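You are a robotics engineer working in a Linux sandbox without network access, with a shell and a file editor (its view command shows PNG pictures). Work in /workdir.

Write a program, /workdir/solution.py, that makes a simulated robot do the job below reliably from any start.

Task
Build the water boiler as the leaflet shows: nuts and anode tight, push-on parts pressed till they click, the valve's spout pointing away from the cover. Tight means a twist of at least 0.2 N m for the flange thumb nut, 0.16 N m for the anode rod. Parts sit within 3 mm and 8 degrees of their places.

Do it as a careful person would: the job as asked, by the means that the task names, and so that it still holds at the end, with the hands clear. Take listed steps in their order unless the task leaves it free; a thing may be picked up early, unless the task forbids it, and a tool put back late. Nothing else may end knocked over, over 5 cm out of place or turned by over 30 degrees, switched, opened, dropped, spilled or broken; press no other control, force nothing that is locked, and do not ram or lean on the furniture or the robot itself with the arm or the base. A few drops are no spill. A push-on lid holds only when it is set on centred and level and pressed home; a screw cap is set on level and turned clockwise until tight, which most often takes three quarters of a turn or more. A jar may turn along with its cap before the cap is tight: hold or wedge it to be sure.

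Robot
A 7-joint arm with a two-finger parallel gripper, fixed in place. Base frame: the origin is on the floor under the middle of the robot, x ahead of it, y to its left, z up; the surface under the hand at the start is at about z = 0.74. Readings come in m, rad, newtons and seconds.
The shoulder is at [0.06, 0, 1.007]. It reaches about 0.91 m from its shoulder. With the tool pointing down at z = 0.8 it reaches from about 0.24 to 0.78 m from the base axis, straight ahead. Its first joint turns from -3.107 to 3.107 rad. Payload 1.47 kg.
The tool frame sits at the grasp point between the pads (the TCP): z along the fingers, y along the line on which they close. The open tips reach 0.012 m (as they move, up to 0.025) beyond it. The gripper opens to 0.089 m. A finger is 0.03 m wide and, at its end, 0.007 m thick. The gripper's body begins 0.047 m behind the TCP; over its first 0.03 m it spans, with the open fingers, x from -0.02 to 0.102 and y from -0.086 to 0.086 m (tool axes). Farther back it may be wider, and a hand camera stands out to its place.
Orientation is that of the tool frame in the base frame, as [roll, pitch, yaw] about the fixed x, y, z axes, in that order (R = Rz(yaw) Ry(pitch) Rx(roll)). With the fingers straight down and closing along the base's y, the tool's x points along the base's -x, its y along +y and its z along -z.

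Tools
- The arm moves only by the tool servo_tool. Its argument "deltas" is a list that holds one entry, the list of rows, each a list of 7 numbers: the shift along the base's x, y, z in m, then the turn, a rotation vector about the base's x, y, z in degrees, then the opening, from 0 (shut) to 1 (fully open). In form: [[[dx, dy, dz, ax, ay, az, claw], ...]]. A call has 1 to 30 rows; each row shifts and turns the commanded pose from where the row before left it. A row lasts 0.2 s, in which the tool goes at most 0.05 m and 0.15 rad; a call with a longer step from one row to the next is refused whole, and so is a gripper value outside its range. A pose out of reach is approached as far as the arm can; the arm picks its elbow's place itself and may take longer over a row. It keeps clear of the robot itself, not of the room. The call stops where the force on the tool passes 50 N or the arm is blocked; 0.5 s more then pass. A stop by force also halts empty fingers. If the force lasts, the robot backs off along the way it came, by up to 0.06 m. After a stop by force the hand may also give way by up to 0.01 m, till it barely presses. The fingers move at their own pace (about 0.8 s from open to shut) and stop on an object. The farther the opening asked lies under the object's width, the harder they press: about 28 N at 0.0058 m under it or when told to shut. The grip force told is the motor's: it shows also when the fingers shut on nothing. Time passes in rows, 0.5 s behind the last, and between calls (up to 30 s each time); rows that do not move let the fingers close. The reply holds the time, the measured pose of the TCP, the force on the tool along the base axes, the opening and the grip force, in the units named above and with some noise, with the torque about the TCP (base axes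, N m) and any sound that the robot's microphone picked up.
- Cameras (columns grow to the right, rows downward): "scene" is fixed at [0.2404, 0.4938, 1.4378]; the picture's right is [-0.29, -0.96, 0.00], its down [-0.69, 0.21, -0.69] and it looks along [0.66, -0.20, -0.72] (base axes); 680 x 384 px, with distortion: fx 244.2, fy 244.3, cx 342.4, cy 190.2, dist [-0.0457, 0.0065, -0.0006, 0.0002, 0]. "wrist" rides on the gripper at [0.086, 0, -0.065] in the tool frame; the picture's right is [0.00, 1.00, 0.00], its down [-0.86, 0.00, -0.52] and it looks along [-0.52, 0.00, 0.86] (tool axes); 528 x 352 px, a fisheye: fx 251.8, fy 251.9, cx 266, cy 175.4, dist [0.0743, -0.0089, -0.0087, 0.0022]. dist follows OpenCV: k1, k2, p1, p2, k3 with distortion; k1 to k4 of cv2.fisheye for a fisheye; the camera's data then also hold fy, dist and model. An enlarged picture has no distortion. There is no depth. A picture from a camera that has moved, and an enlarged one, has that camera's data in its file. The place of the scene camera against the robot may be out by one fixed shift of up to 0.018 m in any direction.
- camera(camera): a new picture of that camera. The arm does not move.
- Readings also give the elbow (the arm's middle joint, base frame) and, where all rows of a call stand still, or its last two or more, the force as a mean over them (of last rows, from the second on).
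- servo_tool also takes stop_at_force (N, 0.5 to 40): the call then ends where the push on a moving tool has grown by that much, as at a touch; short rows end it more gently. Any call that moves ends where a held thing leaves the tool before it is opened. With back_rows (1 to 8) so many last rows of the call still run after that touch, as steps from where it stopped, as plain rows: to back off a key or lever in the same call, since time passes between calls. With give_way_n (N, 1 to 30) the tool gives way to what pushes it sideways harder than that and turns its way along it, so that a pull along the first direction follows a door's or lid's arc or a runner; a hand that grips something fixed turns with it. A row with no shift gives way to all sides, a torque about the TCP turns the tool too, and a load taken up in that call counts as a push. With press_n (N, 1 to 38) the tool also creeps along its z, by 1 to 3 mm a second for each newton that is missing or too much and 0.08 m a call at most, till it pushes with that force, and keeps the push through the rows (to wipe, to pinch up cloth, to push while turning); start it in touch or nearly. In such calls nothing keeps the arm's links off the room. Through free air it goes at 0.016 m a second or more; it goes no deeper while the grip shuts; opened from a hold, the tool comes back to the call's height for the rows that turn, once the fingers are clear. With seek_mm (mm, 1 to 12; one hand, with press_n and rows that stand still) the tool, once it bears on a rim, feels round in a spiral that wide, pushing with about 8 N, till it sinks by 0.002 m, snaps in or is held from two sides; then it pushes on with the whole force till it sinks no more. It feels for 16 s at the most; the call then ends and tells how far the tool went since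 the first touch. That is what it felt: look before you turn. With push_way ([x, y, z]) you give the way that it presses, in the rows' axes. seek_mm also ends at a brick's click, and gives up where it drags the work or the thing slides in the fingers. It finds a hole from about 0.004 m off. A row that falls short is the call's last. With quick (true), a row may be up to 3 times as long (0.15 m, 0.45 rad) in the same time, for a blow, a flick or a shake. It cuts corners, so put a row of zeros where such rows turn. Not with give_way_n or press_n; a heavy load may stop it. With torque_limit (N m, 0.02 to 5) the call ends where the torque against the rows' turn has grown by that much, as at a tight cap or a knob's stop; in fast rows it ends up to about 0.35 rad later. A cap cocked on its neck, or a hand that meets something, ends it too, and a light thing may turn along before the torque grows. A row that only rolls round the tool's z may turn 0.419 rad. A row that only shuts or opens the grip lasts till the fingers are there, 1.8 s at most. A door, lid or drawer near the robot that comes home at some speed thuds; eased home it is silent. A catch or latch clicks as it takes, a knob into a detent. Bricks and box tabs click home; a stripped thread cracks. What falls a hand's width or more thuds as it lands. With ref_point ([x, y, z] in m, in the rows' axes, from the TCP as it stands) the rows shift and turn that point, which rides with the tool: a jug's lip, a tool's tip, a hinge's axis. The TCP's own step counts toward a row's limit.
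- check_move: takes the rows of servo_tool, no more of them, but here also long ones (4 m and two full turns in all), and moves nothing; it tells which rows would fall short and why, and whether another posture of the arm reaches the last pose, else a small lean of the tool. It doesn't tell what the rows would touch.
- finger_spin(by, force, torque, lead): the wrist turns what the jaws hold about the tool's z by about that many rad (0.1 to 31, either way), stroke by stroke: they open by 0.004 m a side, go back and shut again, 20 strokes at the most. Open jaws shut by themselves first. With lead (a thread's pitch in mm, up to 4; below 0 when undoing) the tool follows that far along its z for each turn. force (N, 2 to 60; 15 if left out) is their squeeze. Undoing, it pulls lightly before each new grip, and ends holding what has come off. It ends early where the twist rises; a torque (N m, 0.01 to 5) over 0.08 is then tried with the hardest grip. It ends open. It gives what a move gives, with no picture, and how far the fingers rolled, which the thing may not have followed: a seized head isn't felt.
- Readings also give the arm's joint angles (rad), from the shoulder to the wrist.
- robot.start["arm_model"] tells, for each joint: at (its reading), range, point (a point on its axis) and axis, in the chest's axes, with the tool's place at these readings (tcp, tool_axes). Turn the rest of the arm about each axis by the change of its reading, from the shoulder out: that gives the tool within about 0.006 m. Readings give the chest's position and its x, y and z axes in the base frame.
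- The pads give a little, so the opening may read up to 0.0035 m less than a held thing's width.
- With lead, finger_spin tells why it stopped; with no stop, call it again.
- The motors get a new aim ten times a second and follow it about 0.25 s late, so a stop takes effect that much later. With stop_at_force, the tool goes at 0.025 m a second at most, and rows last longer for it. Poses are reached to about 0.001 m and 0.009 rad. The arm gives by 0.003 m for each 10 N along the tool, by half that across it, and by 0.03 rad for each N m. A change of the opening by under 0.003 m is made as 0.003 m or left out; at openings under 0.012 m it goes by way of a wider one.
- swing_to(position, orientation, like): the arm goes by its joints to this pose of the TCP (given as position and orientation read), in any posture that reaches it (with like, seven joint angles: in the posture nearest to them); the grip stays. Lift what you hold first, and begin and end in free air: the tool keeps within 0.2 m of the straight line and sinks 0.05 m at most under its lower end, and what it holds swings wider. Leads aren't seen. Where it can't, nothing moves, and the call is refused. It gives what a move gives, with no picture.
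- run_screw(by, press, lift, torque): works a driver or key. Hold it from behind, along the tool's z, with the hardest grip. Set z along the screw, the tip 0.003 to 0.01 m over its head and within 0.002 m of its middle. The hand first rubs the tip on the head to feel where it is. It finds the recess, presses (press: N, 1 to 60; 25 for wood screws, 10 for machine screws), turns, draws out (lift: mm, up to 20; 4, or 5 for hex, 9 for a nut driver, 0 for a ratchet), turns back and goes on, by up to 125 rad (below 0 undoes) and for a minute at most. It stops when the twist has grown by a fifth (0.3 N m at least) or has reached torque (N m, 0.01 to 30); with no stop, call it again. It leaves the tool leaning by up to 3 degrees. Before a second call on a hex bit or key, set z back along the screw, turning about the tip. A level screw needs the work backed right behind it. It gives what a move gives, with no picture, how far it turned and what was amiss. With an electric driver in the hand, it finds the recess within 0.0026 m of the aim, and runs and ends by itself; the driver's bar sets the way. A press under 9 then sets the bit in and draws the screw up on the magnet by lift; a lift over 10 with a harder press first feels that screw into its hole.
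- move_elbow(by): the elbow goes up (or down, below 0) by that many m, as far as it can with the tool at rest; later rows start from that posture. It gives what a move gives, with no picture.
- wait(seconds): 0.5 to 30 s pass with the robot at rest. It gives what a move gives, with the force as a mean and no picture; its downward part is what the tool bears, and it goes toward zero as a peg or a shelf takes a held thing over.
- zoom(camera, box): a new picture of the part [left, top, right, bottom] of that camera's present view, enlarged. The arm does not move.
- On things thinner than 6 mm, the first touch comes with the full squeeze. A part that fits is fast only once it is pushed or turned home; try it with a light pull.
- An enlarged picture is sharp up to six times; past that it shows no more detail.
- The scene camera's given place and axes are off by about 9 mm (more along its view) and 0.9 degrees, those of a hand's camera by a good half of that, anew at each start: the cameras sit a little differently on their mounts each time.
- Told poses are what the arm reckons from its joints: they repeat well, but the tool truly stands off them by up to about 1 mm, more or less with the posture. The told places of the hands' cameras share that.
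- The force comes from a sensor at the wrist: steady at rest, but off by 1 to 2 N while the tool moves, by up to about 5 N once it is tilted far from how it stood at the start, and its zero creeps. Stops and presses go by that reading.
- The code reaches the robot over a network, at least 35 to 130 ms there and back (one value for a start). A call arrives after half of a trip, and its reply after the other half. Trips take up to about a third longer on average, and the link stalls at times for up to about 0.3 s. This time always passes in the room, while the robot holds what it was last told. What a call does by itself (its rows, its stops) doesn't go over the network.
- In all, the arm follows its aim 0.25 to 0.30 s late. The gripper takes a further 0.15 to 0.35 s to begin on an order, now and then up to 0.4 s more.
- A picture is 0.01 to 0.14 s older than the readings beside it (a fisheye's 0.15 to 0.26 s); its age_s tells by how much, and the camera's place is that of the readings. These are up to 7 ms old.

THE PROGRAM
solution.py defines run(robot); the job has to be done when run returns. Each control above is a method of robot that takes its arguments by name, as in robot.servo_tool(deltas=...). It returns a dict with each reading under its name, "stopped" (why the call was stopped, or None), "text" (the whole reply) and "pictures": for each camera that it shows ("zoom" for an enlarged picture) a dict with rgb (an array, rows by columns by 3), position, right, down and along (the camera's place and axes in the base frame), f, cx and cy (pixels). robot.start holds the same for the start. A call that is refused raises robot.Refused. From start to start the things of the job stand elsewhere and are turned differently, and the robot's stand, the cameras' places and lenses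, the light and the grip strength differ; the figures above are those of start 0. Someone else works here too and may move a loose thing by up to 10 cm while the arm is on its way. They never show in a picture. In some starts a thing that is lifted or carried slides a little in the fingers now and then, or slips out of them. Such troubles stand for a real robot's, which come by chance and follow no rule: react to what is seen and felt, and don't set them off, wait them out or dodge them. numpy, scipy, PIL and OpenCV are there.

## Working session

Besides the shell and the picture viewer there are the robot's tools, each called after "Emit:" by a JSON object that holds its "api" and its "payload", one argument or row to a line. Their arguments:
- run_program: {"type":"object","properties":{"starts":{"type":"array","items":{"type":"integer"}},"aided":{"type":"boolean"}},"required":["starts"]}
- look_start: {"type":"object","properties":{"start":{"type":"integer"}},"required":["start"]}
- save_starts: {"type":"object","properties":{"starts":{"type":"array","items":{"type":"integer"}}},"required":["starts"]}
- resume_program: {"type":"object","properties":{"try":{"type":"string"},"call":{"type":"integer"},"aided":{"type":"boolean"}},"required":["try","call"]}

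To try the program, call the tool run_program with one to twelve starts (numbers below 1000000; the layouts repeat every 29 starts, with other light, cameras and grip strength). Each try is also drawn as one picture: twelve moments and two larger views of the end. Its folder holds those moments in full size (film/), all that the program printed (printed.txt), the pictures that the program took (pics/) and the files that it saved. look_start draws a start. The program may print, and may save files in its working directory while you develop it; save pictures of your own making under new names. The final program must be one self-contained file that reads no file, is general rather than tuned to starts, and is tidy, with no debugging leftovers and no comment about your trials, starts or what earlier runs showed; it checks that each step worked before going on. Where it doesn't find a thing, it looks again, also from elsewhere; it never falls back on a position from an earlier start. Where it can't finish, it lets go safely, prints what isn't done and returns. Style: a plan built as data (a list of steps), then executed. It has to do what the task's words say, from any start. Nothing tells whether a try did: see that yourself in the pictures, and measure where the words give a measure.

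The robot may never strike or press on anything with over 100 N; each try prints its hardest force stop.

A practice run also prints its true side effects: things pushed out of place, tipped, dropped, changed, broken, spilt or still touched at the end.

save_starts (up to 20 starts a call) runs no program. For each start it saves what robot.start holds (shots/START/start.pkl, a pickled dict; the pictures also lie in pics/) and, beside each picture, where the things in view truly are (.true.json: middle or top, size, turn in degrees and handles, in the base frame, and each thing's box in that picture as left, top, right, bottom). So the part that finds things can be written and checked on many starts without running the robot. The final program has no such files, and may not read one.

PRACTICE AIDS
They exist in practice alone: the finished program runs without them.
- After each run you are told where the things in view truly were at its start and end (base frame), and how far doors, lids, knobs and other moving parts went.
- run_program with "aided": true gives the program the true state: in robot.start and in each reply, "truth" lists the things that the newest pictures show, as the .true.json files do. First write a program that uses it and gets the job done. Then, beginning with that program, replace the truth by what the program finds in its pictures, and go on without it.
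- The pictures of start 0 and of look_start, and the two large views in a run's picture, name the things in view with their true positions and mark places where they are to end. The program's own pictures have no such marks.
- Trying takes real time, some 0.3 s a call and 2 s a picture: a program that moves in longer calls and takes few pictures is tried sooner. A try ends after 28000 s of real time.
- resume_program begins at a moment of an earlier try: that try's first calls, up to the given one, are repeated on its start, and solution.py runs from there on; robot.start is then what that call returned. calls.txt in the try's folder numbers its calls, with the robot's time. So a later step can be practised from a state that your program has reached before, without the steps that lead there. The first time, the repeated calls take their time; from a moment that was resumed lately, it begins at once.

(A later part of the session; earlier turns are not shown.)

```bash
cd /workdir && sed -n 1,260p src/80_build.py
```

```text
# ---------------------------------------------------------------- taking and setting down

SQUEEZE, GASKET_SQUEEZE = 0.008, 0.015
SQUEEZED_GASKET = Shape(tube("black", 21.65, 28.9, 0, 12, np.diag([1, 0.775, 1, 1]), (0.6, 1.9)))
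EASY = 7   # the cost above which a part is rather moved first than taken as it lies
DROPS = (0, 0.004, 0.008, 0.012, 0.018)   # a small part that is turned over has to be let go above the table


def squashes(thing, span):
    return thing.kind == "gasket" and span > 0.03


def lying_poses(thing):
    """The ways to lay a thing on its side that are nearest to how it lies now."""
    slopes = [slope for slope, _ in RESTS[thing.kind] if 45 < slope < 100]
    slope, roll = min(slopes, key=lambda s: abs(s * DEG - tilt(thing.pose))), heading(thing.pose[2, :2] * [-1, 1]) / DEG
    rolls = (roll, 90 * round(roll / 90)) if abs(thing.pose[2, 2]) < 0.95 else (90, -90, 180, 0)
    poses = [resting(thing.shape, (slope, roll)) for roll in rolls]
    return [pose for pose in poses if pose[2, 3] < min(p[2, 3] for p in poses) + 3 * MM]


class Handler(Pilot):
    """Takes things, watches how they sit in the fingers, and moves them about on the table."""

    def take(self, thing, grasp):
        arm, scene = self.arm, self.scene
        thing.misses.append(thing.pose @ inverse(grasp.grip))
        thing.disturbed, arm.opening = True, grasp.opening
        self.travel(shift(z=APPROACH) @ thing.pose @ inverse(grasp.grip))
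        arm.weigh()
        picture = arm.look(ball(thing.middle, 1.1 * thing.shape.reach + 0.008))
        if picture.sees(thing.skin[::7], scene.solids(thing)).mean() > 0.4:
            seen, trust = measure([picture], thing, thing.pose, scene.solids(thing), 4)
            if trust < 0.35:
                thing.trust = 0.0
                raise Trouble(f"the {thing.kind} is no longer where it was")
            pads = apply(inverse(grasp.grip), 0.018 * UP)
            slide = (apply(seen, pads) - apply(thing.pose, pads)) * [1, 1, 0]
            thing.pose = shift(*slide) @ turn_about(apply(thing.pose, pads), turn_between(thing.pose, seen) * UP) @ thing.pose
        tool = thing.pose @ inverse(grasp.grip)
        self.glide(shift(z=0.045) @ tool, rest=0)
        if not arm.move(tool, step=0.005, stop_at_force=7) and arm.pose[2, 3] - tool[2, 3] > 2 * MM:
            raise Trouble(f"the fingers met something on the way to the {thing.kind}")
        arm.fingers(grasp.width - (GASKET_SQUEEZE if squashes(thing, grasp.width) else SQUEEZE))
        arm.rows([STILL])
        if arm.reply["finger_force"] < 0.8 or (thing.kind != "gasket" and abs(arm.width + MM - grasp.width) > 3.5 * MM):
            arm.fingers(max(grasp.opening, arm.width + RELEASE_GAP))
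            raise Trouble(f"the fingers did not close on the {thing.kind} as they should")
        self.held, self.grip, self.span = thing, inverse(arm.pose) @ thing.pose, grasp.width
        self.grip[1, 3] = grasp.grip[1, 3]
        if not arm.move(shift(z=0.01) @ arm.aim, step=0.005, rest=0, stop_at_force=10):
            self.check_hold()
            if "force" in (arm.stopped or ""):
                self.release()
                raise Trouble(f"the {thing.kind} is stuck")
        thing.misses.pop()

    def held_solid(self):
        """The held part's shape and its pose in the tool frame."""
        if squashes(self.held, self.span):
            return SQUEEZED_GASKET, self.grip @ turn(z=heading(self.grip[1, :3]) - np.pi / 2)
        return self.held.shape, self.grip

    def look_at_held(self, *also):
        """Sees how the part sits in the fingers, as it may have slid or swung; the picture holds other points too."""
        arm, (shape, grip) = self.arm, self.held_solid()
        arm.weigh()
        self.check_hold()
        picture = arm.look(np.vstack([apply(arm.pose @ grip, ball(shape.middle, shape.reach + 0.008)), *also]))
        seen = fit_held(picture, shape, picture.tool @ grip, self.scene.solids(self.held), self.scene.inland > 0)
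        self.grip = inverse(picture.tool) @ seen @ inverse(grip) @ self.grip
        return picture

    def release(self):
        arm, thing = self.arm, self.held
        arm.relax()
        thing.pose, self.held = arm.pose @ self.grip, None
        arm.fingers(self.span + RELEASE_GAP)

    def leave(self, thing):
        """Rises till the fingers are clear of a thing."""
        tips = apply(self.arm.pose, hand_at(self.arm.opening).tips)
        self.rise(max(0.04, thing.skin[:, 2].max() + 0.012 - tips[:, 2].min()))

    def lower(self, depth, force=5):
        """Goes down by up to depth, till something is touched."""
        self.arm.move(shift(z=-depth) @ self.arm.aim, step=0.005, rest=0, free=False, stop_at_force=force)
        self.check_hold()

    def set_down(self, target):
        thing = self.held
        self.travel(shift(z=0.025) @ target @ inverse(self.grip))
        self.look_at_held()
        tool = shift(z=0.01) @ target @ inverse(self.grip)
        if np.isfinite(self.scene.relief(thing).crowding(tool, self.span + RELEASE_GAP)) and self.arm.kinematics.solve(tool) is not None:
            self.glide(tool, rest=0)
        self.lower(min(0.04, apply(self.arm.pose, hand_at(self.span).tips)[:, 2].min() - TABLE_Z - MM), 4)
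        self.release()
        thing.pose = shift(z=TABLE_Z - apply(target, thing.shape.skin)[:, 2].min()) @ target
        self.leave(thing)

    def resting_places(self, thing):
        """Lists of poses on the table to which a thing might be moved, the most useful first."""
        spots, spins = self.scene.free_spots(thing), np.arange(0, 360, 30) * DEG
        if thing.kind not in PEGS and tilt(thing.pose) < 125 * DEG:
            for drop, spot in itertools.product(DROPS, spots[:4]):
                yield [standing_at(*spot, TABLE_Z + drop, yaw) for yaw in spins]
            if tilt(thing.pose) < 20 * DEG:
                return
        judge = GraspPlanner(self.arm, self.scene.relief(thing), thing, [])
        for drop, lying in itertools.product(DROPS, lying_poses(thing)):
            from_head = inverse(shift(*apply(lying, head_of(thing.kind).high * UP) + 0.03 * UP) @ hand_down(np.pi, 50 * DEG)) @ lying
            poses = [[standing_at(*spot, TABLE_Z + drop, yaw) @ lying for yaw in spins] for spot in spots]
            costs = np.array([[judge.cost_at(pose, from_head, 0.05) + 0.1 * k for pose in row] for k, row in enumerate(poses)])
            for row in sorted(range(len(spots)), key=lambda row: costs[row].min()):
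                yield [poses[row][k] for k in np.argsort(costs[row]) if costs[row, k] <= costs[row].min() + 0.7]
        as_it_lies = shift(*-thing.middle[:2], -thing.skin[:, 2].min()) @ thing.pose
        for drop, spot in itertools.product(DROPS, spots[:4]):
            yield [standing_at(*spot, TABLE_Z + drop, yaw) @ as_it_lies for yaw in spins]

    def restage(self, thing):
        """Moves a thing to a free spot where it is easier to take; returns False if it cannot be taken."""
        relief = self.scene.relief(thing)
        if GraspPlanner(self.arm, relief, thing, [thing.pose], (-60, 60)).best():
            for targets in self.resting_places(thing):
                grasp = GraspPlanner(self.arm, relief, thing, targets).best()
                if grasp:
                    self.take(thing, grasp)
                    self.set_down(grasp.target)
                    return True
        return False

    def draw_out(self, thing):
        """Slides a thing that cannot be gripped into the open, under the shut fingers; returns whether there is a way."""
        arm, relief, tips = self.arm, self.scene.relief(thing), hand_at(0).tips
        judge, skin = GraspPlanner(arm, relief, thing, []), thing.skin
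        top, goal = summit(skin), np.r_[self.scene.free_spots(thing)[0], TABLE_Z]
        ways = sorted((0.05 * level(angle * DEG) for angle in range(0, 360, 20)), key=lambda way: 5 * norm(top + way - goal) + sum(
            (relief.room(skin + share * way, margin) < -3 * MM).mean() * weight for share in (0.3, 1) for margin, weight in ((2, 9), (20, 1))))
        leans = [0 * UP] + [lean * DEG * level(angle * DEG) for lean in (15, 30, 45) for angle in range(0, 360, 45)]
        tools = [shift(*top) @ turn(*lean) @ hand_down(yaw * DEG) for lean in leans for yaw in range(0, 360, 20)]
        tools = [shift(*top + summit(-apply(tool, tips))) @ tool for tool in tools]
        for way, tool in itertools.product(ways[:4], tools):
            if all(np.isfinite(judge.cost_at(shift(*share * way) @ tool, np.eye(4), 0)) for share in (0, 0.5, 1)):
                thing.disturbed, arm.opening = True, 0.0
                self.travel(shift(z=0.02) @ tool)
                arm.weigh()
                self.lower(0.026, 2)
                arm.relax()
                arm.rows([np.r_[way / 12, 0, 0, 0]] * 12, press_n=3, push_way=[0, 0, -1], stop_at_force=10)
                arm.lose_aim()
                self.rise(0.04)
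                return True
        return False

    def put_aside(self):
        """Sets the held part down on the table in any way that its grip allows."""
        thing, relief = self.held, self.scene.relief(self.held)
        for targets in [*self.resting_places(thing), [thing.pose]]:
            raised = [shift(z=0.003) @ target for target in targets]
            cost, target = GraspPlanner(self.arm, relief, thing, raised).best_target(self.grip, self.span)
            if np.isfinite(cost):
                return self.set_down(shift(z=-0.003) @ target)
        raise Trouble(f"no place was found for the {thing.kind}")

    def back_off(self):
        """Rises a little; at a slant if the arm stands so near the robot's body that it cannot go straight up."""
        arm, sideways = self.arm, turn_about(self.scene.shoulder, -3 * DEG * UP)
        outward = shift(*0.02 * level(self.polar(arm.pose[:3, 3])[1]))
        for aside in (np.eye(4), sideways, outward, inverse(sideways)):
            arm.move(aside @ shift(z=0.04) @ arm.aim, step=0.01, stop_at_force=15)
            if "robot's body" not in arm.reply["text"]:
                return

    def recover(self):
        """Gets the hand clear and empty after a trouble."""
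        for _ in range(3):
            try:
                self.back_off()
                self.check_hold()
                return self.held and self.put_aside()
            except Exception as trouble:
                print(f"While getting clear: {trouble}.")
        if self.held:
            self.arm.move(shift(z=-0.3) @ self.arm.aim, step=0.01, free=False, stop_at_force=5)
            self.release()
            self.arm.move(shift(z=0.06) @ self.arm.aim)


# ---------------------------------------------------------------- building

ATTEMPTS, SAME_TROUBLES = 12, 6
HARDEST_PRESS = 45


class Builder(Handler):
    """Carries out the steps of the plan."""

    def __init__(self, robot):
        super().__init__(robot)
        self.pushed_on = []      # the steps that have ended with a click
        self.loose = 0           # how many of their parts have popped out and could not be pressed in again
        self.clicks_before = 0

    def planner(self, step, thing):
        targets = [self.scene.tank.pose @ step.pose(step.loose, 2 * np.pi * k / step.turns) for k in range(step.turns)]
        slant = (-50 if step.part in PEGS else -20, 20)
        return GraspPlanner(self.arm, self.scene.relief(thing), thing, targets, slant, (step.entry + HOVER - step.loose) * MM)

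    def fetch(self, step, thing):
        """Takes the part in a way that it can be put in its place; returns its pose there."""
        scene, moved_away, restaged = self.scene, [thing], 0
        while True:
            self.secure()
            if not self.locate(thing):
                self.uncover(thing)
            grasp = self.planner(step, thing).best()
            if (grasp.cost > EASY and not restaged if grasp else restaged < 4) and self.restage(thing):
                restaged += 1
            elif grasp:
                self.take(thing, grasp)
                return grasp.target
            else:
                gaps = {t: t.shape.distance(t.pose, thing.skin).min() - (t.skin[:, 2].max() - TABLE_Z) / 2
                        for t in scene.things if t.trust and t.kind in PARTS and t not in moved_away}
                in_the_way = (t for t in sorted(gaps, key=gaps.get) if gaps[t] < 0.035)
                moved_away.append(next((t for t in in_the_way if self.locate(t) and self.restage(t)), None))
                if not moved_away[-1] and (moved_away.count(None) > 2 or not self.locate(thing) or not self.draw_out(thing)):
                    raise Trouble(f"no way was found to take the {step.part}")

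    def uncover(self, thing):
        """Looks for a missing part under the larger ones, beginning with those that seem to lie oddly."""
        larger = [t for t in self.scene.things if t.trust and t.kind in PARTS and t.shape.reach > thing.shape.reach]
        for other in sorted(larger, key=lambda t: t.trust + t.disturbed)[:3]:
            last, spot = thing.pose, other.middle
            if self.locate(other) and self.restage(other):
                thing.pose, thing.trust = standing_at(*spot[:2]), 0.0
                if self.locate(thing, 1):
                    return
                thing.pose = last
        raise Trouble(f"the {thing.kind} was not found")

    def clear_round_tank(self, step):
        """Moves the parts that the hand could no longer get at once this step is done."""
        scene, tank = self.scene, self.scene.tank
        coming = SHAPES[step.part], tank.pose @ step.pose(step.home)
        for thing in scene.things:
            if thing.trust and thing.kind in PARTS - {step.part} and norm(thing.middle[:2] - coming[1][:2, 3]) < 0.2:
                relief = Relief(scene.ground, [coming, *scene.solids(thing, lost=True)])
                if not GraspPlanner(self.arm, relief, thing, [thing.pose], (-30, 30)).best() and self.locate(thing):
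                    self.restage(thing)

    def look_at_tank(self, step, others):
        """The tank's pose as seen from where the hand is; the scene follows if it has been pushed a little."""
        tank, mouth = self.scene.tank, step.pose(step.entry)[:3, 3]
        picture = self.arm.look(ball(apply(tank.pose, mouth * [1, 1, 0] + 0.11 * UP), 0.11))
        fits = [fit_shape([picture], tank.shape, tank.pose, play, None, others, mouth)
                for play in ((2, 2, 1, 0.1, 0.1, 0.3), (9, 9, 1, 0.1, 0.1, 3))]
        pose, share = fits[fits[1][1] > fits[0][1] + 0.05]
        if share < 0.4:
```

```bash
cd /workdir && sed -n 260,500p src/80_build.py
```

```text
        if share < 0.4:
            tank.trust = 0.0
            raise Trouble("the tank is no longer where it was")
        if norm(apply(pose, tank.shape.skin) - tank.skin).max() > 3.5 * MM:
            tank.pose = standing_at(*pose[:2, 3], tank.pose[2, 3], heading(pose[:3, 0]))
        return pose

    def sight(self, step):
        """Measures the held part and what takes it in one picture; returns the tank's pose to go by."""
        tank = self.scene.tank
        picture = self.look_at_held(ball((tank.pose @ step.pose(step.entry - 10))[:3, 3], 0.04))
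        shape, grip = self.held_solid()
        others = [(shape, picture.tool @ grip)]
        pose = self.look_at_tank(step, others)
        socket = [s for s in tank.shape.solids if norm(s.place[:2, 3] / MM - step.place) < 1]
        others.append((Shape(*[s for s in tank.shape.solids if s not in socket]), pose))
        return fit_shape([picture], Shape(*socket), pose, (0.8, 0.8, 0, 0, 0, 0), picture.camera, others)[0]

    def insert(self, step, target):
        """Lowers the held part into its place, feeling for the way where it catches; returns whether it is all in.

        A ring that catches once it is captive is not pushed on, as that would cock it; let go, it slides down.
        """
        arm, tank = self.arm, self.scene.tank.pose

        def tool(height):
            return tank @ step.pose(height, yaw) @ inverse(self.grip)

        def foot():
            return (inverse(tank) @ arm.pose @ self.grip)[2, 3] / MM

        yaw = self.turn_on_tank(step, target)
        for _ in range(4):
            self.travel(tool(step.entry + HOVER))
            grip, tank = self.grip, self.sight(step)
            if norm(turn_between(grip, self.grip)) > 7 * DEG:
                cost, target = self.planner(step, self.held).best_target(self.grip, self.span)
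                if not np.isfinite(cost):
                    raise Trouble(f"the {step.part} has swung in the fingers")
                yaw = self.turn_on_tank(step, target)
                continue
            self.glide(tool(step.entry + 12), tool(step.entry + 4), step=0.01)
            seeks = 0
            while seeks < 3:
                before = foot()
                self.lower((before - step.home + 4) * MM)
                if step.has_entered(foot()) or foot() < step.captive and (step.part in RINGS or foot() > before - 1.5):
                    return step.has_entered(foot())
                if foot() > before - 1.5:
                    arm.rows([STILL] * 10, press_n=8, seek_mm=3, push_way=[0, 0, -1])
                    self.check_hold()
                    seeks += 1 if foot() < before - 2 else 2
                arm.relax()
            self.rise((step.entry + HOVER - foot()) * MM)
        raise Trouble(f"the {step.part} did not go into its place")

    def turn_on_tank(self, step, pose):
        """The allowed turn of a part about its axis that is nearest to its pose."""
        pitch = 2 * np.pi / step.turns
        return pitch * round(heading((inverse(self.scene.tank.pose) @ pose)[:3, 0]) / pitch)

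    def has_clicked(self):
        return self.arm.clicks > self.clicks_before

    def press(self):
        """Presses straight down, harder and harder, till the part clicks or slides in the fingers."""
        arm, start, aside = self.arm, self.arm.pose[2, 3], np.zeros(2)
        for _ in range(20):
            if self.has_clicked() or arm.push[2] > HARDEST_PRESS or start - arm.pose[2, 3] > (4 if self.held else 12) * MM:
                break
            yielding = (arm.push * GIVE)[:2]
            arm.nudge(np.r_[yielding, -np.clip((HARDEST_PRESS - arm.push[2]) / 5, 1.3, 2.5) * MM])
            aside = np.zeros(2) if arm.stopped else aside + yielding
        arm.nudge(np.r_[-aside, max(arm.push[2], 0) * GIVE[2]])
        arm.relax()

    def come_over(self, thing, height, opening):
        """Brings the tool over a part in its place; returns its pose with the tips that high over the part's foot."""
        arm, relief = self.arm, self.scene.relief(thing)
        tips, outward = apply(thing.pose, height * UP), self.polar(thing.middle)[1]
        tools = [shift(*tips) @ hand_down(outward + yaw * DEG) @ shift(z=-tip_depth(opening)) for yaw in range(-150, 151, 15)]
        tools.sort(key=lambda tool: min(relief.crowding(tool, opening), 9) + 0.3 * norm(turn_between(arm.pose, tool)))
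        tool = next((tool for tool in tools if arm.kinematics.solve(shift(z=0.04) @ tool) is not None), None)
        if tool is None:
            raise Trouble(f"the {thing.kind} is out of reach")
        arm.fingers(opening)
        self.travel(shift(z=0.04) @ tool)
        arm.weigh()
        return tool

    def looks_home(self, step, thing):
        """Looks from where the hand is whether a part sits as it should in the end."""
        tank, home = self.scene.tank, step.pose(step.home, self.turn_on_tank(step, thing.pose))
        self.arm.fingers(max(self.arm.opening, 0.05))
        seat = self.look_at_tank(step, [(thing.shape, thing.pose)])
        picture, others = self.arm.look(ball(thing.middle, thing.shape.reach + 0.025)), [(tank.shape, seat)]
        thing.pose, axes = seat @ home, turn(z=heading(thing.middle - picture.eye))
        pose, share = fit_shape([picture], thing.shape, thing.pose, (0.02, 1, 5, 2, 2, 4), axes, others)
        trust = trust_from(share, colour_match([picture], thing.shape, pose, others))
        return trust > 0.3 and abs(pose[2, 3] - thing.pose[2, 3]) < 3 * MM and tilt(pose) < 6 * DEG

    def height_on_place(self, step, thing):
        """Studies a part that was last seen near its place; returns how high it sits there, or infinity if it does not."""
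        tank = self.scene.tank

        def foot():
            return (inverse(tank.pose) @ thing.pose)[:3, 3] / MM

        if thing.pose is None or norm(foot()[:2] - step.place) > 20:
            return np.inf
        yaw = self.turn_on_tank(step, thing.pose)
        thing.pose, *seeds = (tank.pose @ step.pose(height, yaw) for height in (step.captive, step.entry, step.loose, step.home))
        is_on = self.study(thing, *seeds) and norm(foot()[:2] - step.place) < 6 and tilt(thing.pose) < 8 * DEG
        return foot()[2] if is_on else np.inf

    def spout_error(self, step, thing):
        """Looks from above by how much the valve on its pipe is turned from where it should point."""
        picture = self.view_closely(thing, 0, 0)
        if not picture:
            raise Trouble("the valve cannot be seen from above")
        pose = self.look_at_tank(step, [(thing.shape, thing.pose)]) @ step.pose(step.loose)
        pose = fit_shape([picture], Shape(*thing.shape.solids[:2]), pose, (1, 1, 3, 0, 0, 0))[0]
        error = spout_turn(picture, pose)
        thing.pose = pose @ turn(z=error)
        return error

    def align(self, step, thing):
        """Turns the valve by its cap till the spout points away from the cover."""
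        arm, cap = self.arm, head_of(thing.kind)
        for _ in range(3):
            error = self.spout_error(step, thing)
            if abs(error) < 2.5 * DEG:
                return
            arm.move(self.come_over(thing, cap.high - 0.01, 2 * cap.radius + 0.012), step=0.005, stop_at_force=7)
            arm.fingers(2 * cap.radius - SQUEEZE)
            arm.move(arm.aim @ turn(z=error), free=False, torque_limit=0.3)
            arm.fingers(2 * cap.radius + RELEASE_GAP)
            self.leave(thing)

    def screw(self, step, thing):
        """Tightens in half turns about the middle of the wrist's range; near its ends the elbow is forced aside."""
        arm, head = self.arm, head_of(thing.kind)
        opening = 2 * head.radius + 0.012
        arm.move(self.come_over(thing, head.high - 0.009, opening), step=0.005, stop_at_force=7)
        for _ in range(round(2 * (step.loose - step.home) / step.pitch) + 10):
            arm.rows([np.r_[0, 0, 0, 0, 0, (arm.joints[6] / DEG + 90) / 12]] * 12)
            arm.call("finger_spin", by=3.1, lead=step.pitch, torque=step.torque)
            is_off, is_tight = arm.width < 2 * head.radius - 3 * MM, "rose to the torque" in (arm.stopped or "")
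            arm.lose_aim()
            arm.fingers(opening)
            if is_off:
                raise Trouble(f"the {step.part} is not on its thread")
            if is_tight:
                return
        raise Trouble(f"the {step.part} did not get tight")

    def press_home(self, thing):
        """Presses on a part in its place with the finger tips; returns whether it clicked."""
        height, opening = PRESS_SPOTS.get(thing.kind, (2 * thing.shape.middle[2], 0.0))
        if thing.kind == "cover" and not self.scene.of_kind("knob"):
            height, opening = BESIDE_KNOB
        self.come_over(thing, height + 3 * MM, opening)
        self.lower(0.053)
        self.press()
        self.leave(thing)
        return self.has_clicked()

    def secure(self):
        """Presses the push-on parts once more, the newest first, for as long as one is heard to be loose."""
        arm, tank = self.arm, self.scene.tank
        for step in reversed(self.pushed_on):
            if arm.clicks < len(self.pushed_on) - self.loose:
                self.clicks_before = arm.clicks
                self.press_home(Thing(step.part, SHAPES[step.part], tank.pose @ step.pose(step.home)))
        self.loose = max(len(self.pushed_on) - arm.clicks, 0)

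    def put_on(self, step, thing):
        """Takes a part to its place and lets it go there, pressing it home first where the grip is fit for that."""
        if step.part == "cover":
            self.clear_round_tank(step)
        target = self.fetch(step, thing)
        self.clicks_before = self.arm.clicks
        entered = self.insert(step, target)
        if entered and step.fastening == "click" and not step.has_spout and tilt(self.arm.pose) > 155 * DEG:
            self.press()
        self.release()
        self.leave(thing)
        if not entered and not step.has_entered(self.height_on_place(step, thing)):
            raise Trouble(f"the {step.part} is caught on its way")

    def attempt(self, step, thing, afresh):
        """One go at a step. A part that is on its place already is left there, unless it is to be put on afresh."""
        scene = self.scene
        if not scene.tank.trust and not self.locate(scene.tank):
            raise Trouble("the tank was not found")
        if not step.has_entered(self.height_on_place(step, thing)) or afresh:
            self.put_on(step, thing)
        if step.has_spout:
            self.align(step, thing)
        if step.fastening == "screw":
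            self.screw(step, thing)
            self.leave(thing)
        elif step.fastening == "click" and not self.has_clicked() and not self.press_home(thing):
            raise Trouble(f"the {step.part} did not click")
        if not self.looks_home(step, thing) and self.height_on_place(step, thing) > step.home + 3.5:
            self.clicks_before = self.arm.clicks
            raise Trouble(f"the {step.part} does not sit as it should")
        if step.has_spout and abs(self.spout_error(step, thing)) > 6 * DEG:
            raise Trouble("the spout does not point away from the cover")
        if step.fastening == "click":
            self.pushed_on.append(step)
        scene.things.remove(thing)
        scene.tank.shape = scene.tank.shape.joined(thing.shape, step.pose(step.home, self.turn_on_tank(step, thing.pose)))

    def persist(self, name, action):
        """Repeats an action till it goes through, or till the troubles get too many; returns whether it went through."""
        troubles = []
        while len(troubles) < ATTEMPTS and all(troubles.count(trouble) < SAME_TROUBLES for trouble in troubles):
            try:
                action(len(troubles))
                return True
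            except Exception as trouble:
                print(f"{name}: {trouble}.")
                troubles.append(str(trouble))
                self.recover()
        return False

    def build(self, step):
        thing = max(self.scene.of_kind(step.part), key=lambda t: t.trust)
        return self.persist(step.part, lambda count: self.attempt(step, thing, afresh=count % 3 == 2))


def run(robot):
    builder, steps = Builder(robot), list(PLAN)
    if builder.persist("survey", lambda count: builder.survey(count * 7 * DEG)):
        while steps and builder.build(steps[0]):
            print(f"The {steps.pop(0).part} is in place.")
    is_secure = builder.persist("last check", lambda count: builder.secure()) and not builder.loose
    builder.back_off()
    undone = [step.part for step in steps] + ["pressing in a part that has popped loose"] * (not is_secure)
    print("Not done: " + ", ".join(undone) if undone else "The boiler is built.")
```

```bash
cd /workdir && cat src/65_scene.py src/70_plan.py
```

```text
# ---------------------------------------------------------------- what is where

STOCK = {"tank": 1, "leaflet": 1, "cover": 1, "element": 1, "rack": 1, "stand": 1, "thermostat": 1, "blue collar": 1,
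         "red collar": 1, "anode cap": 1, "anode": 1, "valve": 1, "gasket": 1, "knob": 1, "pipe cap": 1, "lamp": 1,
         "bush": 4, "nut": 4}
PARTS = set(STOCK) - {"tank", "leaflet", "rack", "stand"}
RODS = {"anode", "thermostat"}
PEGS = RODS | {"lamp"}
SURE, FAIR, FAINT = 0.7, 0.48, 0.3


def is_toppled(kind, pose):
    return kind not in PEGS | {"valve"} and tilt(pose) > 20 * DEG


@dataclass(eq=False)
class Thing:
    """Something on the table. While its trust is zero it is lost, and its pose is where it was last seen."""
    kind: str
    shape: Shape
    pose: np.ndarray = None
    trust: float = 0.0
    disturbed: bool = False                      # whether it may have turned over unseen
    misses: list = field(default_factory=list)   # tool poses at which taking it has failed

    @property
    def middle(self):
        return apply(self.pose, self.shape.middle)

    @property
    def skin(self):
        return apply(self.pose, self.shape.skin)

    @property
    def is_doubtful(self):
        """Whether a look from above is not enough to tell how it lies."""
        return self.kind in PARTS and (self.disturbed or self.trust < SURE or self.kind in RODS or is_toppled(self.kind, self.pose))


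@functools.lru_cache(maxsize=100)
def top_of(shape, pose_numbers):
    """The cells under a posed shape, and its heights there."""
    pose = np.reshape(pose_numbers, (4, 4))
    cells = cell_of(apply(pose, shape.skin))
    window = tuple(slice(low, high + 1) for low, high in zip(cells.min(0), cells.max(0)))
    cells = np.moveaxis(np.mgrid[window], 0, -1)
    return window, shape.from_above(pose, place_of(cells.reshape(-1, 2)))[0].reshape(cells.shape[:2])


class Relief:
    """The heights of all that the hand has to keep clear of, cell by cell."""

    def __init__(self, ground, solids):
        self.heights, self.widened = ground.copy(), {}
        for shape, pose in solids:
            window, heights = top_of(shape, tuple(pose.flat))
            self.heights[window] = np.maximum(self.heights[window], np.rint(heights / MM))

    def room(self, points, margin):
        """How high each point is over all that lies within margin mm of it sideways."""
        if margin not in self.widened:
            size = 2 * round(margin * MM / CELL) + 1
            self.widened[margin] = cv2.dilate(self.heights, cv2.getStructuringElement(cv2.MORPH_ELLIPSE, (size, size)))
        cells = cell_of(points)
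        return points[..., 2] - self.widened[margin][cells[..., 0], cells[..., 1]] * MM

    def crowding(self, tool, opening):
        """A cost that is 0 where the hand has ample room and grows to infinity where it would touch."""
        hand, cost = hand_at(opening), 0.0
        for points, gap, margins in ((hand.fingers, 1.8 * MM, (8, 6, 4, 2)), (hand.rest, 5 * MM, (16, 10, 6, 4))):
            points = apply(tool, points)
            cost += next((c for c, m in zip((0, 0.3, 0.8, 2), margins) if self.room(points, m).min() > gap), np.inf)
        return cost

    def hides(self, point, eye):
        way = eye - point
        return self.room(point + np.outer(np.arange(0.02, norm(way), 0.005), unit(way)), 2).min() < 0


class Scene:
    """The table and the things on it."""

    def __init__(self, shoulder):
        self.shoulder = shoulder
        self.things = [Thing(kind, SHAPES[kind]) for kind, count in STOCK.items() for _ in range(count)]
        self.tank, self.mirages = self.things[0], []   # mirages: points at which a closer look found nothing
        self.inland, self.area, self.ground = None, np.ones(GRID, bool), np.full(GRID, TABLE_Z / MM + 280, np.int16)

    def set_table(self, corners):
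        """Takes all that lies well beyond the table's far sides as wall, and the robot's column as a post."""
        table = cells_inside(corners)
        self.inland, self.area = distance_to_zero(table), distance_to_zero(1 - table) < 0.03
        sides = np.roll(corners, -1, axis=0) - corners
        front = np.abs(((self.shoulder[:2] - corners) * unit(sides)[:, ::-1] * [1, -1]).sum(1)).argmin()
        opened = np.roll(corners, -front, axis=0)
        opened[:2] += unit(opened[1] - opened[2])
        beyond = distance_to_zero(1 - cells_inside(opened))
        self.ground = np.select([beyond > 0.2, beyond > 0], [1500, TABLE_Z / MM + 30], TABLE_Z / MM).astype(np.int16)
        cv2.circle(self.ground, tuple(map(int, cell_of(self.shoulder)[::-1])), round(0.085 / CELL), 1150, -1)

    def of_kind(self, kind):
        return [thing for thing in self.things if thing.kind == kind]

    def solids(self, *but, lost=False):
        return [(t.shape, t.pose) for t in self.things if t.pose is not None and t not in but and (t.trust or lost)]

    def relief(self, *but):
        return Relief(self.ground, self.solids(*but, lost=True))

    def is_taken(self, thing, pose):
        """Whether a known thing fills much of the space that this thing would need."""
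        core = apply(pose, thing.shape.middle + 0.8 * (thing.shape.skin[::3] - thing.shape.middle))
        return any((other.shape.distance(other.pose, core) < -MM).mean() > 0.25
                   for other in self.things if other.trust and {thing.kind, other.kind} != {"element", "stand"})

    def is_worth_a_look(self, point):
        return norm((point - self.shoulder)[:2]) < 1.0 and all(norm(point - mirage) > 0.025 for mirage in self.mirages)

    def offers(self, view, thing, count):
        """Poses at which the pictures show a lost thing, each with its trust, the likeliest first."""
        guesses = [guess for rest in RESTS[thing.kind] for guess in view.guesses(thing, rest, self.area, count)
                   if thing.kind not in PARTS or self.is_worth_a_look(apply(guess[1], thing.shape.middle))]
        slack, best = 3 + min(thing.shape.reach / MM / 20, 7), max([0] + [score for score, _ in guesses])
        fits = [measure(view.pictures, thing, pose, self.solids(), slack) for score, pose in guesses if score > 0.45 * best]
        return sorted(fits, key=lambda fit: 0.2 * is_toppled(thing.kind, fit[0]) - fit[1])

    def search(self, pictures, kinds=STOCK, least=FAIR):
        """Looks for lost things in pictures taken from above; the surest finds are booked first."""
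        view, offers = TopView(pictures), {}
        for shape, pose in self.solids():
            view.explain(shape, pose)
        for choosy, kind in itertools.product((True, False), STOCK):
            lost = [thing for thing in self.of_kind(kind) if kind in kinds and not thing.trust]
            key = kind, len(self.solids())
            if lost and key not in offers:
                offers[key] = self.offers(view, lost[0], len(lost) + 2)
            for pose, trust in offers.get(key, []):
                doubtful = SHAPES[kind].reach < 0.08 and (trust < SURE or is_toppled(kind, pose))
                if lost and trust > least and not (choosy and doubtful) and not self.is_taken(lost[0], pose):
                    lost.sort(key=lambda t: 1 if t.pose is None else norm(t.pose[:3, 3] - pose[:3, 3]))
                    thing = lost.pop(0)
                    thing.pose, thing.trust, thing.disturbed = pose, trust, thing.pose is not None
                    view.explain(thing.shape, pose)

    def refresh(self, pictures):
        """Checks the things in pictures from above, and looks for those that have gone."""
        gone = {}
        for thing in (thing for thing in self.things if thing.trust):
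            showing = [p for p in pictures if p.sees(thing.skin[::7], self.solids(thing)).mean() > 0.75]
            if showing:
                pose, trust = measure(showing, thing, thing.pose, self.solids(thing), 3)
                if trust < max(0.4, 0.7 * thing.trust):
                    gone[thing] = thing.trust
                elif thing.shape.reach < 0.1 or norm(pose[:3, 3] - thing.pose[:3, 3]) > 5 * MM:
                    thing.pose = pose
        for thing in gone:
            thing.trust = 0.0
        self.search(pictures, set(STOCK) - PARTS)
        for thing, trust in gone.items():
            if thing.kind not in PARTS and not thing.trust:   # it has not moved, but something lies on it
                thing.trust = trust
        self.search(pictures, PARTS)

    def surprises(self, pictures, thing):
        return [Surprise(picture, self.solids(thing), self.inland > 0) for picture in pictures]

    def suspect(self, pictures, thing):
        """Books a lost part, with little trust, at the likeliest spot where its colours are not accounted for."""
        spots = [spot for surprise in self.surprises(pictures, thing) for spot in surprise.spots(thing.shape)
                 if self.is_worth_a_look(spot[1])]
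        if spots:
            thing.pose, thing.trust = shift(*max(spots, key=lambda spot: spot[0])[1] - thing.shape.middle), 0.1

    def free_spots(self, thing):
        """Places on the table that are easy to reach and have room all round, the best first."""
        rise = self.relief(thing).heights * MM - TABLE_Z
        room = np.minimum.reduce([distance_to_zero(rise < 0.003), distance_to_zero(rise < 0.05) - 0.035, self.inland - 0.03])
        cells = np.argwhere(room[::10, ::10] > 0.7 * thing.shape.reach + 0.005) * 10
        places = place_of(cells)
        cost = (np.maximum(thing.shape.reach + 0.05 - room[tuple(cells.T)], 0) * 10 + norm(places - thing.middle[:2])
                + np.maximum(np.abs(norm(places - self.shoulder[:2]) - 0.5) - 0.08, 0) * 6)
        spots = []
        for place in places[np.argsort(cost)[:700]]:
            if all(norm(place - spot) > 0.1 for spot in spots):
                spots.append(place)
        return spots[:8]


# ---------------------------------------------------------------- the plan

@dataclass(frozen=True)
class Step:
    """A part and its place on the tank. Heights are those of the part's foot over the tank's, in mm."""
    part: str
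    place: tuple
    entry: float      # where the part first meets what takes it
    captive: float    # from where on it cannot fall off any more
    loose: float      # how far it slides without being fastened
    home: float       # where it ends
    fastening: str = "lay"
    torque: float = 0.0   # N m
    pitch: float = 0.0    # mm
    turns: int = 24       # how many turns about its axis are as good as each other

    def pose(self, height, yaw=0.0):
        return at(*self.place, height) @ turn(z=yaw)

    @property
    def has_spout(self):
        return self.turns == 1

    def has_entered(self, height):
        return height < self.loose + min(5, (self.entry - self.loose) / 2)


PLAN = [
    Step("gasket", FLANGE, 106, 103, 100, 100),
    Step("element", FLANGE, 113, 66, 43, 43, turns=4),
    *[Step("bush", stud, 144, 137, 116, 116) for stud in STUDS],
    *[Step("nut", stud, 144, 139, 135, 128, "screw", torque=0.3, pitch=1.25) for stud in STUDS],
    Step("anode", ANODE_BOSS, 107, 75, 44, 33.5, "screw", torque=0.25, pitch=1.75),
    Step("thermostat", FLANGE, 137.5, 90, 54.5, 53.5, "click"),
    Step("anode cap", ANODE_BOSS, 122.5, 112, 101, 100, "click"),
    Step("cover", FLANGE, 191, 108, 101, 100, "click", turns=4),
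    Step("lamp", LAMP_HOLDER, 110, 105, 101, 100.5, "click"),
    Step("knob", FLANGE, 191, 185, 181, 180, "click"),
    Step("blue collar", COLD_PIPE, 134, 132.5, 100, 100),
    Step("red collar", HOT_PIPE, 134, 132.5, 100, 100),
    Step("pipe cap", HOT_PIPE, 134, 126, 116.5, 115.5, "click"),
    Step("valve", COLD_PIPE, 134, 124, 119, 114, "click", turns=1),
]
HOVER = 22   # mm over the entry, where a part and its place are measured

# The solids that a part is held by, if not its first one.
HANDLES = {"element": [1, 2], "anode": [1], "thermostat": [1], "cover": [1], "lamp": [0, 1], "valve": [0, 1]}
# Height and opening at which the finger tips press on parts that have something standing in their middle.
PRESS_SPOTS = {"thermostat": (0.105, 0.015), "cover": (0.078, 0.02)}
BESIDE_KNOB = (0.0645, 0.058)
RINGS = {"gasket", "bush", "blue collar", "red collar"}   # these fit either way up


def head_of(kind):
    """The topmost solid that a part is held by."""
    return SHAPES[kind].solids[HANDLES.get(kind, [0])[-1]]


# ---------------------------------------------------------------- choosing a grasp

APPROACH, RELEASE_GAP = 0.06, 0.009
PAD_SPOTS = np.array(list(itertools.product((0, 4, -4, 8, -8, 11, -11, 14, -14), (*np.arange(-10.5, 8), 9, 11, 14)))) * MM


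@dataclass
class Grasp:
    cost: float
    grip: np.ndarray     # the part's pose in the tool frame
    target: np.ndarray   # where the part is let go
    width: float
    opening: float


def pinches(kind, pose):
    """The ways to pinch a part: the line of closing, the width, and points that the pads may bear on, 1 mm apart."""
    shape, axis = SHAPES[kind], pose[:3, 2]
    across = unit(np.cross(UP, axis)) if abs(axis[2]) < 0.99 else pose[:3, 0]
    ring = np.array([np.cos(a) * across + np.sin(a) * np.cross(axis, across) for a in np.arange(36) * 10 * DEG])
    if kind == "element" and abs(axis[2]) < 0.6:
        plate = shape.solids[0]
        edge = max((level(k * np.pi / 2) for k in range(4)), key=lambda way: way @ pose[2, :3])
        line = apply(pose @ plate.place, np.outer(plate.half[0] - np.arange(25) * MM, edge))
        yield from ((side * axis, 2 * plate.half[2], line) for side in (-1, 1))
    for solid in (shape.solids[k] for k in HANDLES.get(kind, [0])):
        line = apply(pose, np.outer(np.arange(solid.low + MM / 2, solid.high, MM), UP))
        yield from ((way, 2 * solid.radius, line) for way in ring if abs(way[2]) < 0.51)
        for low, high in {(solid.low, solid.high), (0.0, 2 * shape.middle[2])}:
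            if abs(axis[2]) < 0.3 and high - low < 0.07:
                radius = 0.9 * (solid.radius if low else min(s.radius for s in shape.solids[:2]))
                for skew in (0, 10, -10, 20, -20) if kind == "lamp" and not low else (0,):
                    way = apply(turn(z=skew * DEG), axis)
                    width = np.ptp(apply(pose, shape.skin) @ way) if skew else high - low
                    yield from ((side * way, width, apply(pose, (low + high) / 2 * UP) + radius * ring) for side in (-1, 1))


class GraspPlanner:
    """Finds a grasp with which the hand can both take a thing and let it go at one of the targets."""

    def __init__(self, arm, relief, thing, targets, slant=(-50, 60), headroom=APPROACH):
        """slant holds the least and most lean of the tool at a target, in degrees; below zero the camera is on
        the low side. headroom is the height from which the tool has to come straight down there."""
        self.arm, self.relief, self.thing, self.targets = arm, relief, thing, targets
        self.slant, self.headroom = np.array(slant) * DEG, max(headroom, APPROACH)
        self.strains = {}

    def strain(self, tool, headroom):
        """A cost for the arm's posture at a pose that it comes to from straight above."""
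        key = (headroom, *np.rint(tool[:3, 3] / 0.01), *np.rint(tool[:3, 1:3].ravel() * 20))
        if key not in self.strains:
            solve, self.strains[key] = self.arm.kinematics.solve, np.inf
            low = solve(tool)
            room = 0 if low is None else self.relief.room(self.arm.kinematics.forearm(low), 20).min(initial=1)
            if room > 0.012:
                high = solve(shift(z=headroom) @ tool)
                if high is not None and np.abs(high - low).max() < 1.2:
                    self.strains[key] = (1.5 * (solve(shift(z=max(TABLE_Z + 0.19 - tool[2, 3], 0)) @ tool) is None)
                                         + 0.05 * low[6] ** 2 + Kinematics.TWIST @ low ** 2
                                         + 2 * max(0.9 - low[3], low[3] - 2.7, abs(low[6]) - 2.6, -0.5 - low[5], 0)
                                         + 8 * max(low[0] - 1.55, 0) + 20 * max(0.05 - room, 0))
        return self.strains[key]

    def cost_at(self, part, grip, opening, headroom=APPROACH):
        tool = part @ inverse(grip)
        cost = self.relief.crowding(tool, opening)
        if np.isfinite(cost):
            eye = apply(tool, self.arm.mount[:3, 3]) + 0.05 * UP
            cost += self.strain(tool, headroom) + self.relief.hides(apply(tool, 0.02 * UP), eye)
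        return cost

    def best_target(self, grip, width):
        """The lowest cost of letting go with a grip, and the target that has it."""
        costs = [self.cost_at(target, grip, width + RELEASE_GAP, self.headroom) + 0.002 * k for k, target in enumerate(self.targets)]
        return min(costs), self.targets[np.argmin(costs)]

    def attitudes(self):
        """The tool's turns that are worth trying, each with a first cost."""
        for closing, width, bearing in pinches(self.thing.kind, self.thing.pose):
            down = unit(closing * closing[2] - UP)
            for lean in np.r_[-60:61:10, -15:16:10] * DEG:
                tool = pose_of(bearing.mean(0), np.column_stack([np.cross(closing, down), closing, down])) @ turn(y=lean)
                there = self.targets[0] @ inverse(self.thing.pose) @ tool
                slant = np.arctan2(there[2, 0], -there[2, 2])
                if self.slant[0] - DEG < slant < self.slant[1] + DEG and abs(there[2, 1]) < 0.55:
                    endwise = abs(closing @ self.thing.pose[:3, 2])
                    missed = sum(norm(turn_between(miss, tool)) < 30 * DEG for miss in self.thing.misses)
                    cost = lean ** 2 + 2.5 * abs(slant) + 6 * closing[2] ** 2 + endwise * (31 - 30 * endwise) + 2 * missed
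                    if self.thing.kind == "valve" and tilt(self.thing.pose) < 20 * DEG:
                        cost += 2 * abs(closing @ self.thing.pose[:3, 0])   # the fingers keep well clear of the spout
                    yield cost, tool, width, bearing

    def grips(self, attitude, width, bearing):
        """Grips in one attitude, by where on the pads the part is held, each with a cost; the firmest first."""
        thing, tips = self.thing, np.vstack([hand_at(width).tips, hand_at(width + 0.008).tips])
        origins = np.c_[-PAD_SPOTS[:, 0], np.zeros(len(PAD_SPOTS)), PAD_SPOTS[:, 1] - tip_depth(width)]
        on_pad = apply(inverse(attitude), bearing) - origins[:, None]
        inset = np.minimum(15 * MM - np.abs(on_pad[..., 0]), tip_depth(width) - on_pad[..., 2])
        firmness = np.clip(inset / (4 * MM), 0, 1).sum(1)
        tips = apply(attitude, tips + origins[:, None])
        shut, wide = thing.shape.distance(thing.pose, tips).reshape(len(tips), 2, -1).min(2).T
        needs_depth = thing.kind == "gasket" and self.relief.room(thing.middle, 16) < 0   # it gives once its bore is free
        good = (firmness > (7 if needs_depth else 1.5)) & (shut > -0.6 * MM) & (wide > 1.8 * MM)
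        for move in (np.eye(4), self.targets[0] @ inverse(thing.pose)):
            good &= self.relief.room(apply(move, tips), 2).min(1) > 1.8 * MM
        costs = 8 / np.clip(firmness, 0.1, 14) + (PAD_SPOTS[:, 0] / 0.014) ** 2 + 0.1 * np.abs(PAD_SPOTS[:, 1]) / 0.014
        good = [k for k in np.argsort(costs) if good[k]]
        columns = [[k for k in good if PAD_SPOTS[k, 0] == x] for x in set(PAD_SPOTS[good, 0])]
        for k in sorted((k for column in columns for k in column[:7:3]), key=costs.__getitem__):
            yield costs[k], inverse(attitude @ shift(*origins[k])) @ thing.pose

    def spares_part(self, grip, width, opening):
        """Whether the hand meets the part with nothing but its pads, also on its way down to it and up from it."""
        shape, shut, wide = self.thing.shape, hand_at(width), hand_at(opening)
        lifts = np.array([lift * (grip @ inverse(pose))[:3, 2] for pose in (self.thing.pose, self.targets[0])
                          for lift in np.arange(0, 0.02 + shape.reach, 0.012)])[:, None]
        return (shape.distance(grip, shut.fingers).min() > -0.6 * MM and shape.distance(grip, shut.rest).min() > 4 * MM
                and shape.distance(grip, wide.fingers[::3] + lifts).min() > 1.8 * MM
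                and shape.distance(grip, wide.rest[::2] + lifts).min() > 4 * MM)

    def best(self):
        best, found = None, 0
        for first_cost, attitude, width, bearing in sorted(self.attitudes(), key=lambda option: option[0]):
            if best and (first_cost + 0.6 > best.cost or found > 40):
                break
            for grip_cost, grip in self.grips(attitude, width, bearing):
                taking, opening = min((self.cost_at(self.thing.pose, grip, width + gap) + extra, width + gap)
                                      for gap, extra in ((0.016, 0), (0.008, 0.6)))
                cost = first_cost + grip_cost + taking
                if cost >= (best.cost if best else np.inf) or not self.spares_part(grip, width, opening):
                    continue
                leaving, target = self.best_target(grip, width)
                if np.isfinite(leaving):
                    found += 1
                    if not best or cost + leaving < best.cost:
                        best = Grasp(cost + leaving, grip, target, width, opening)
                    break
        return best
```

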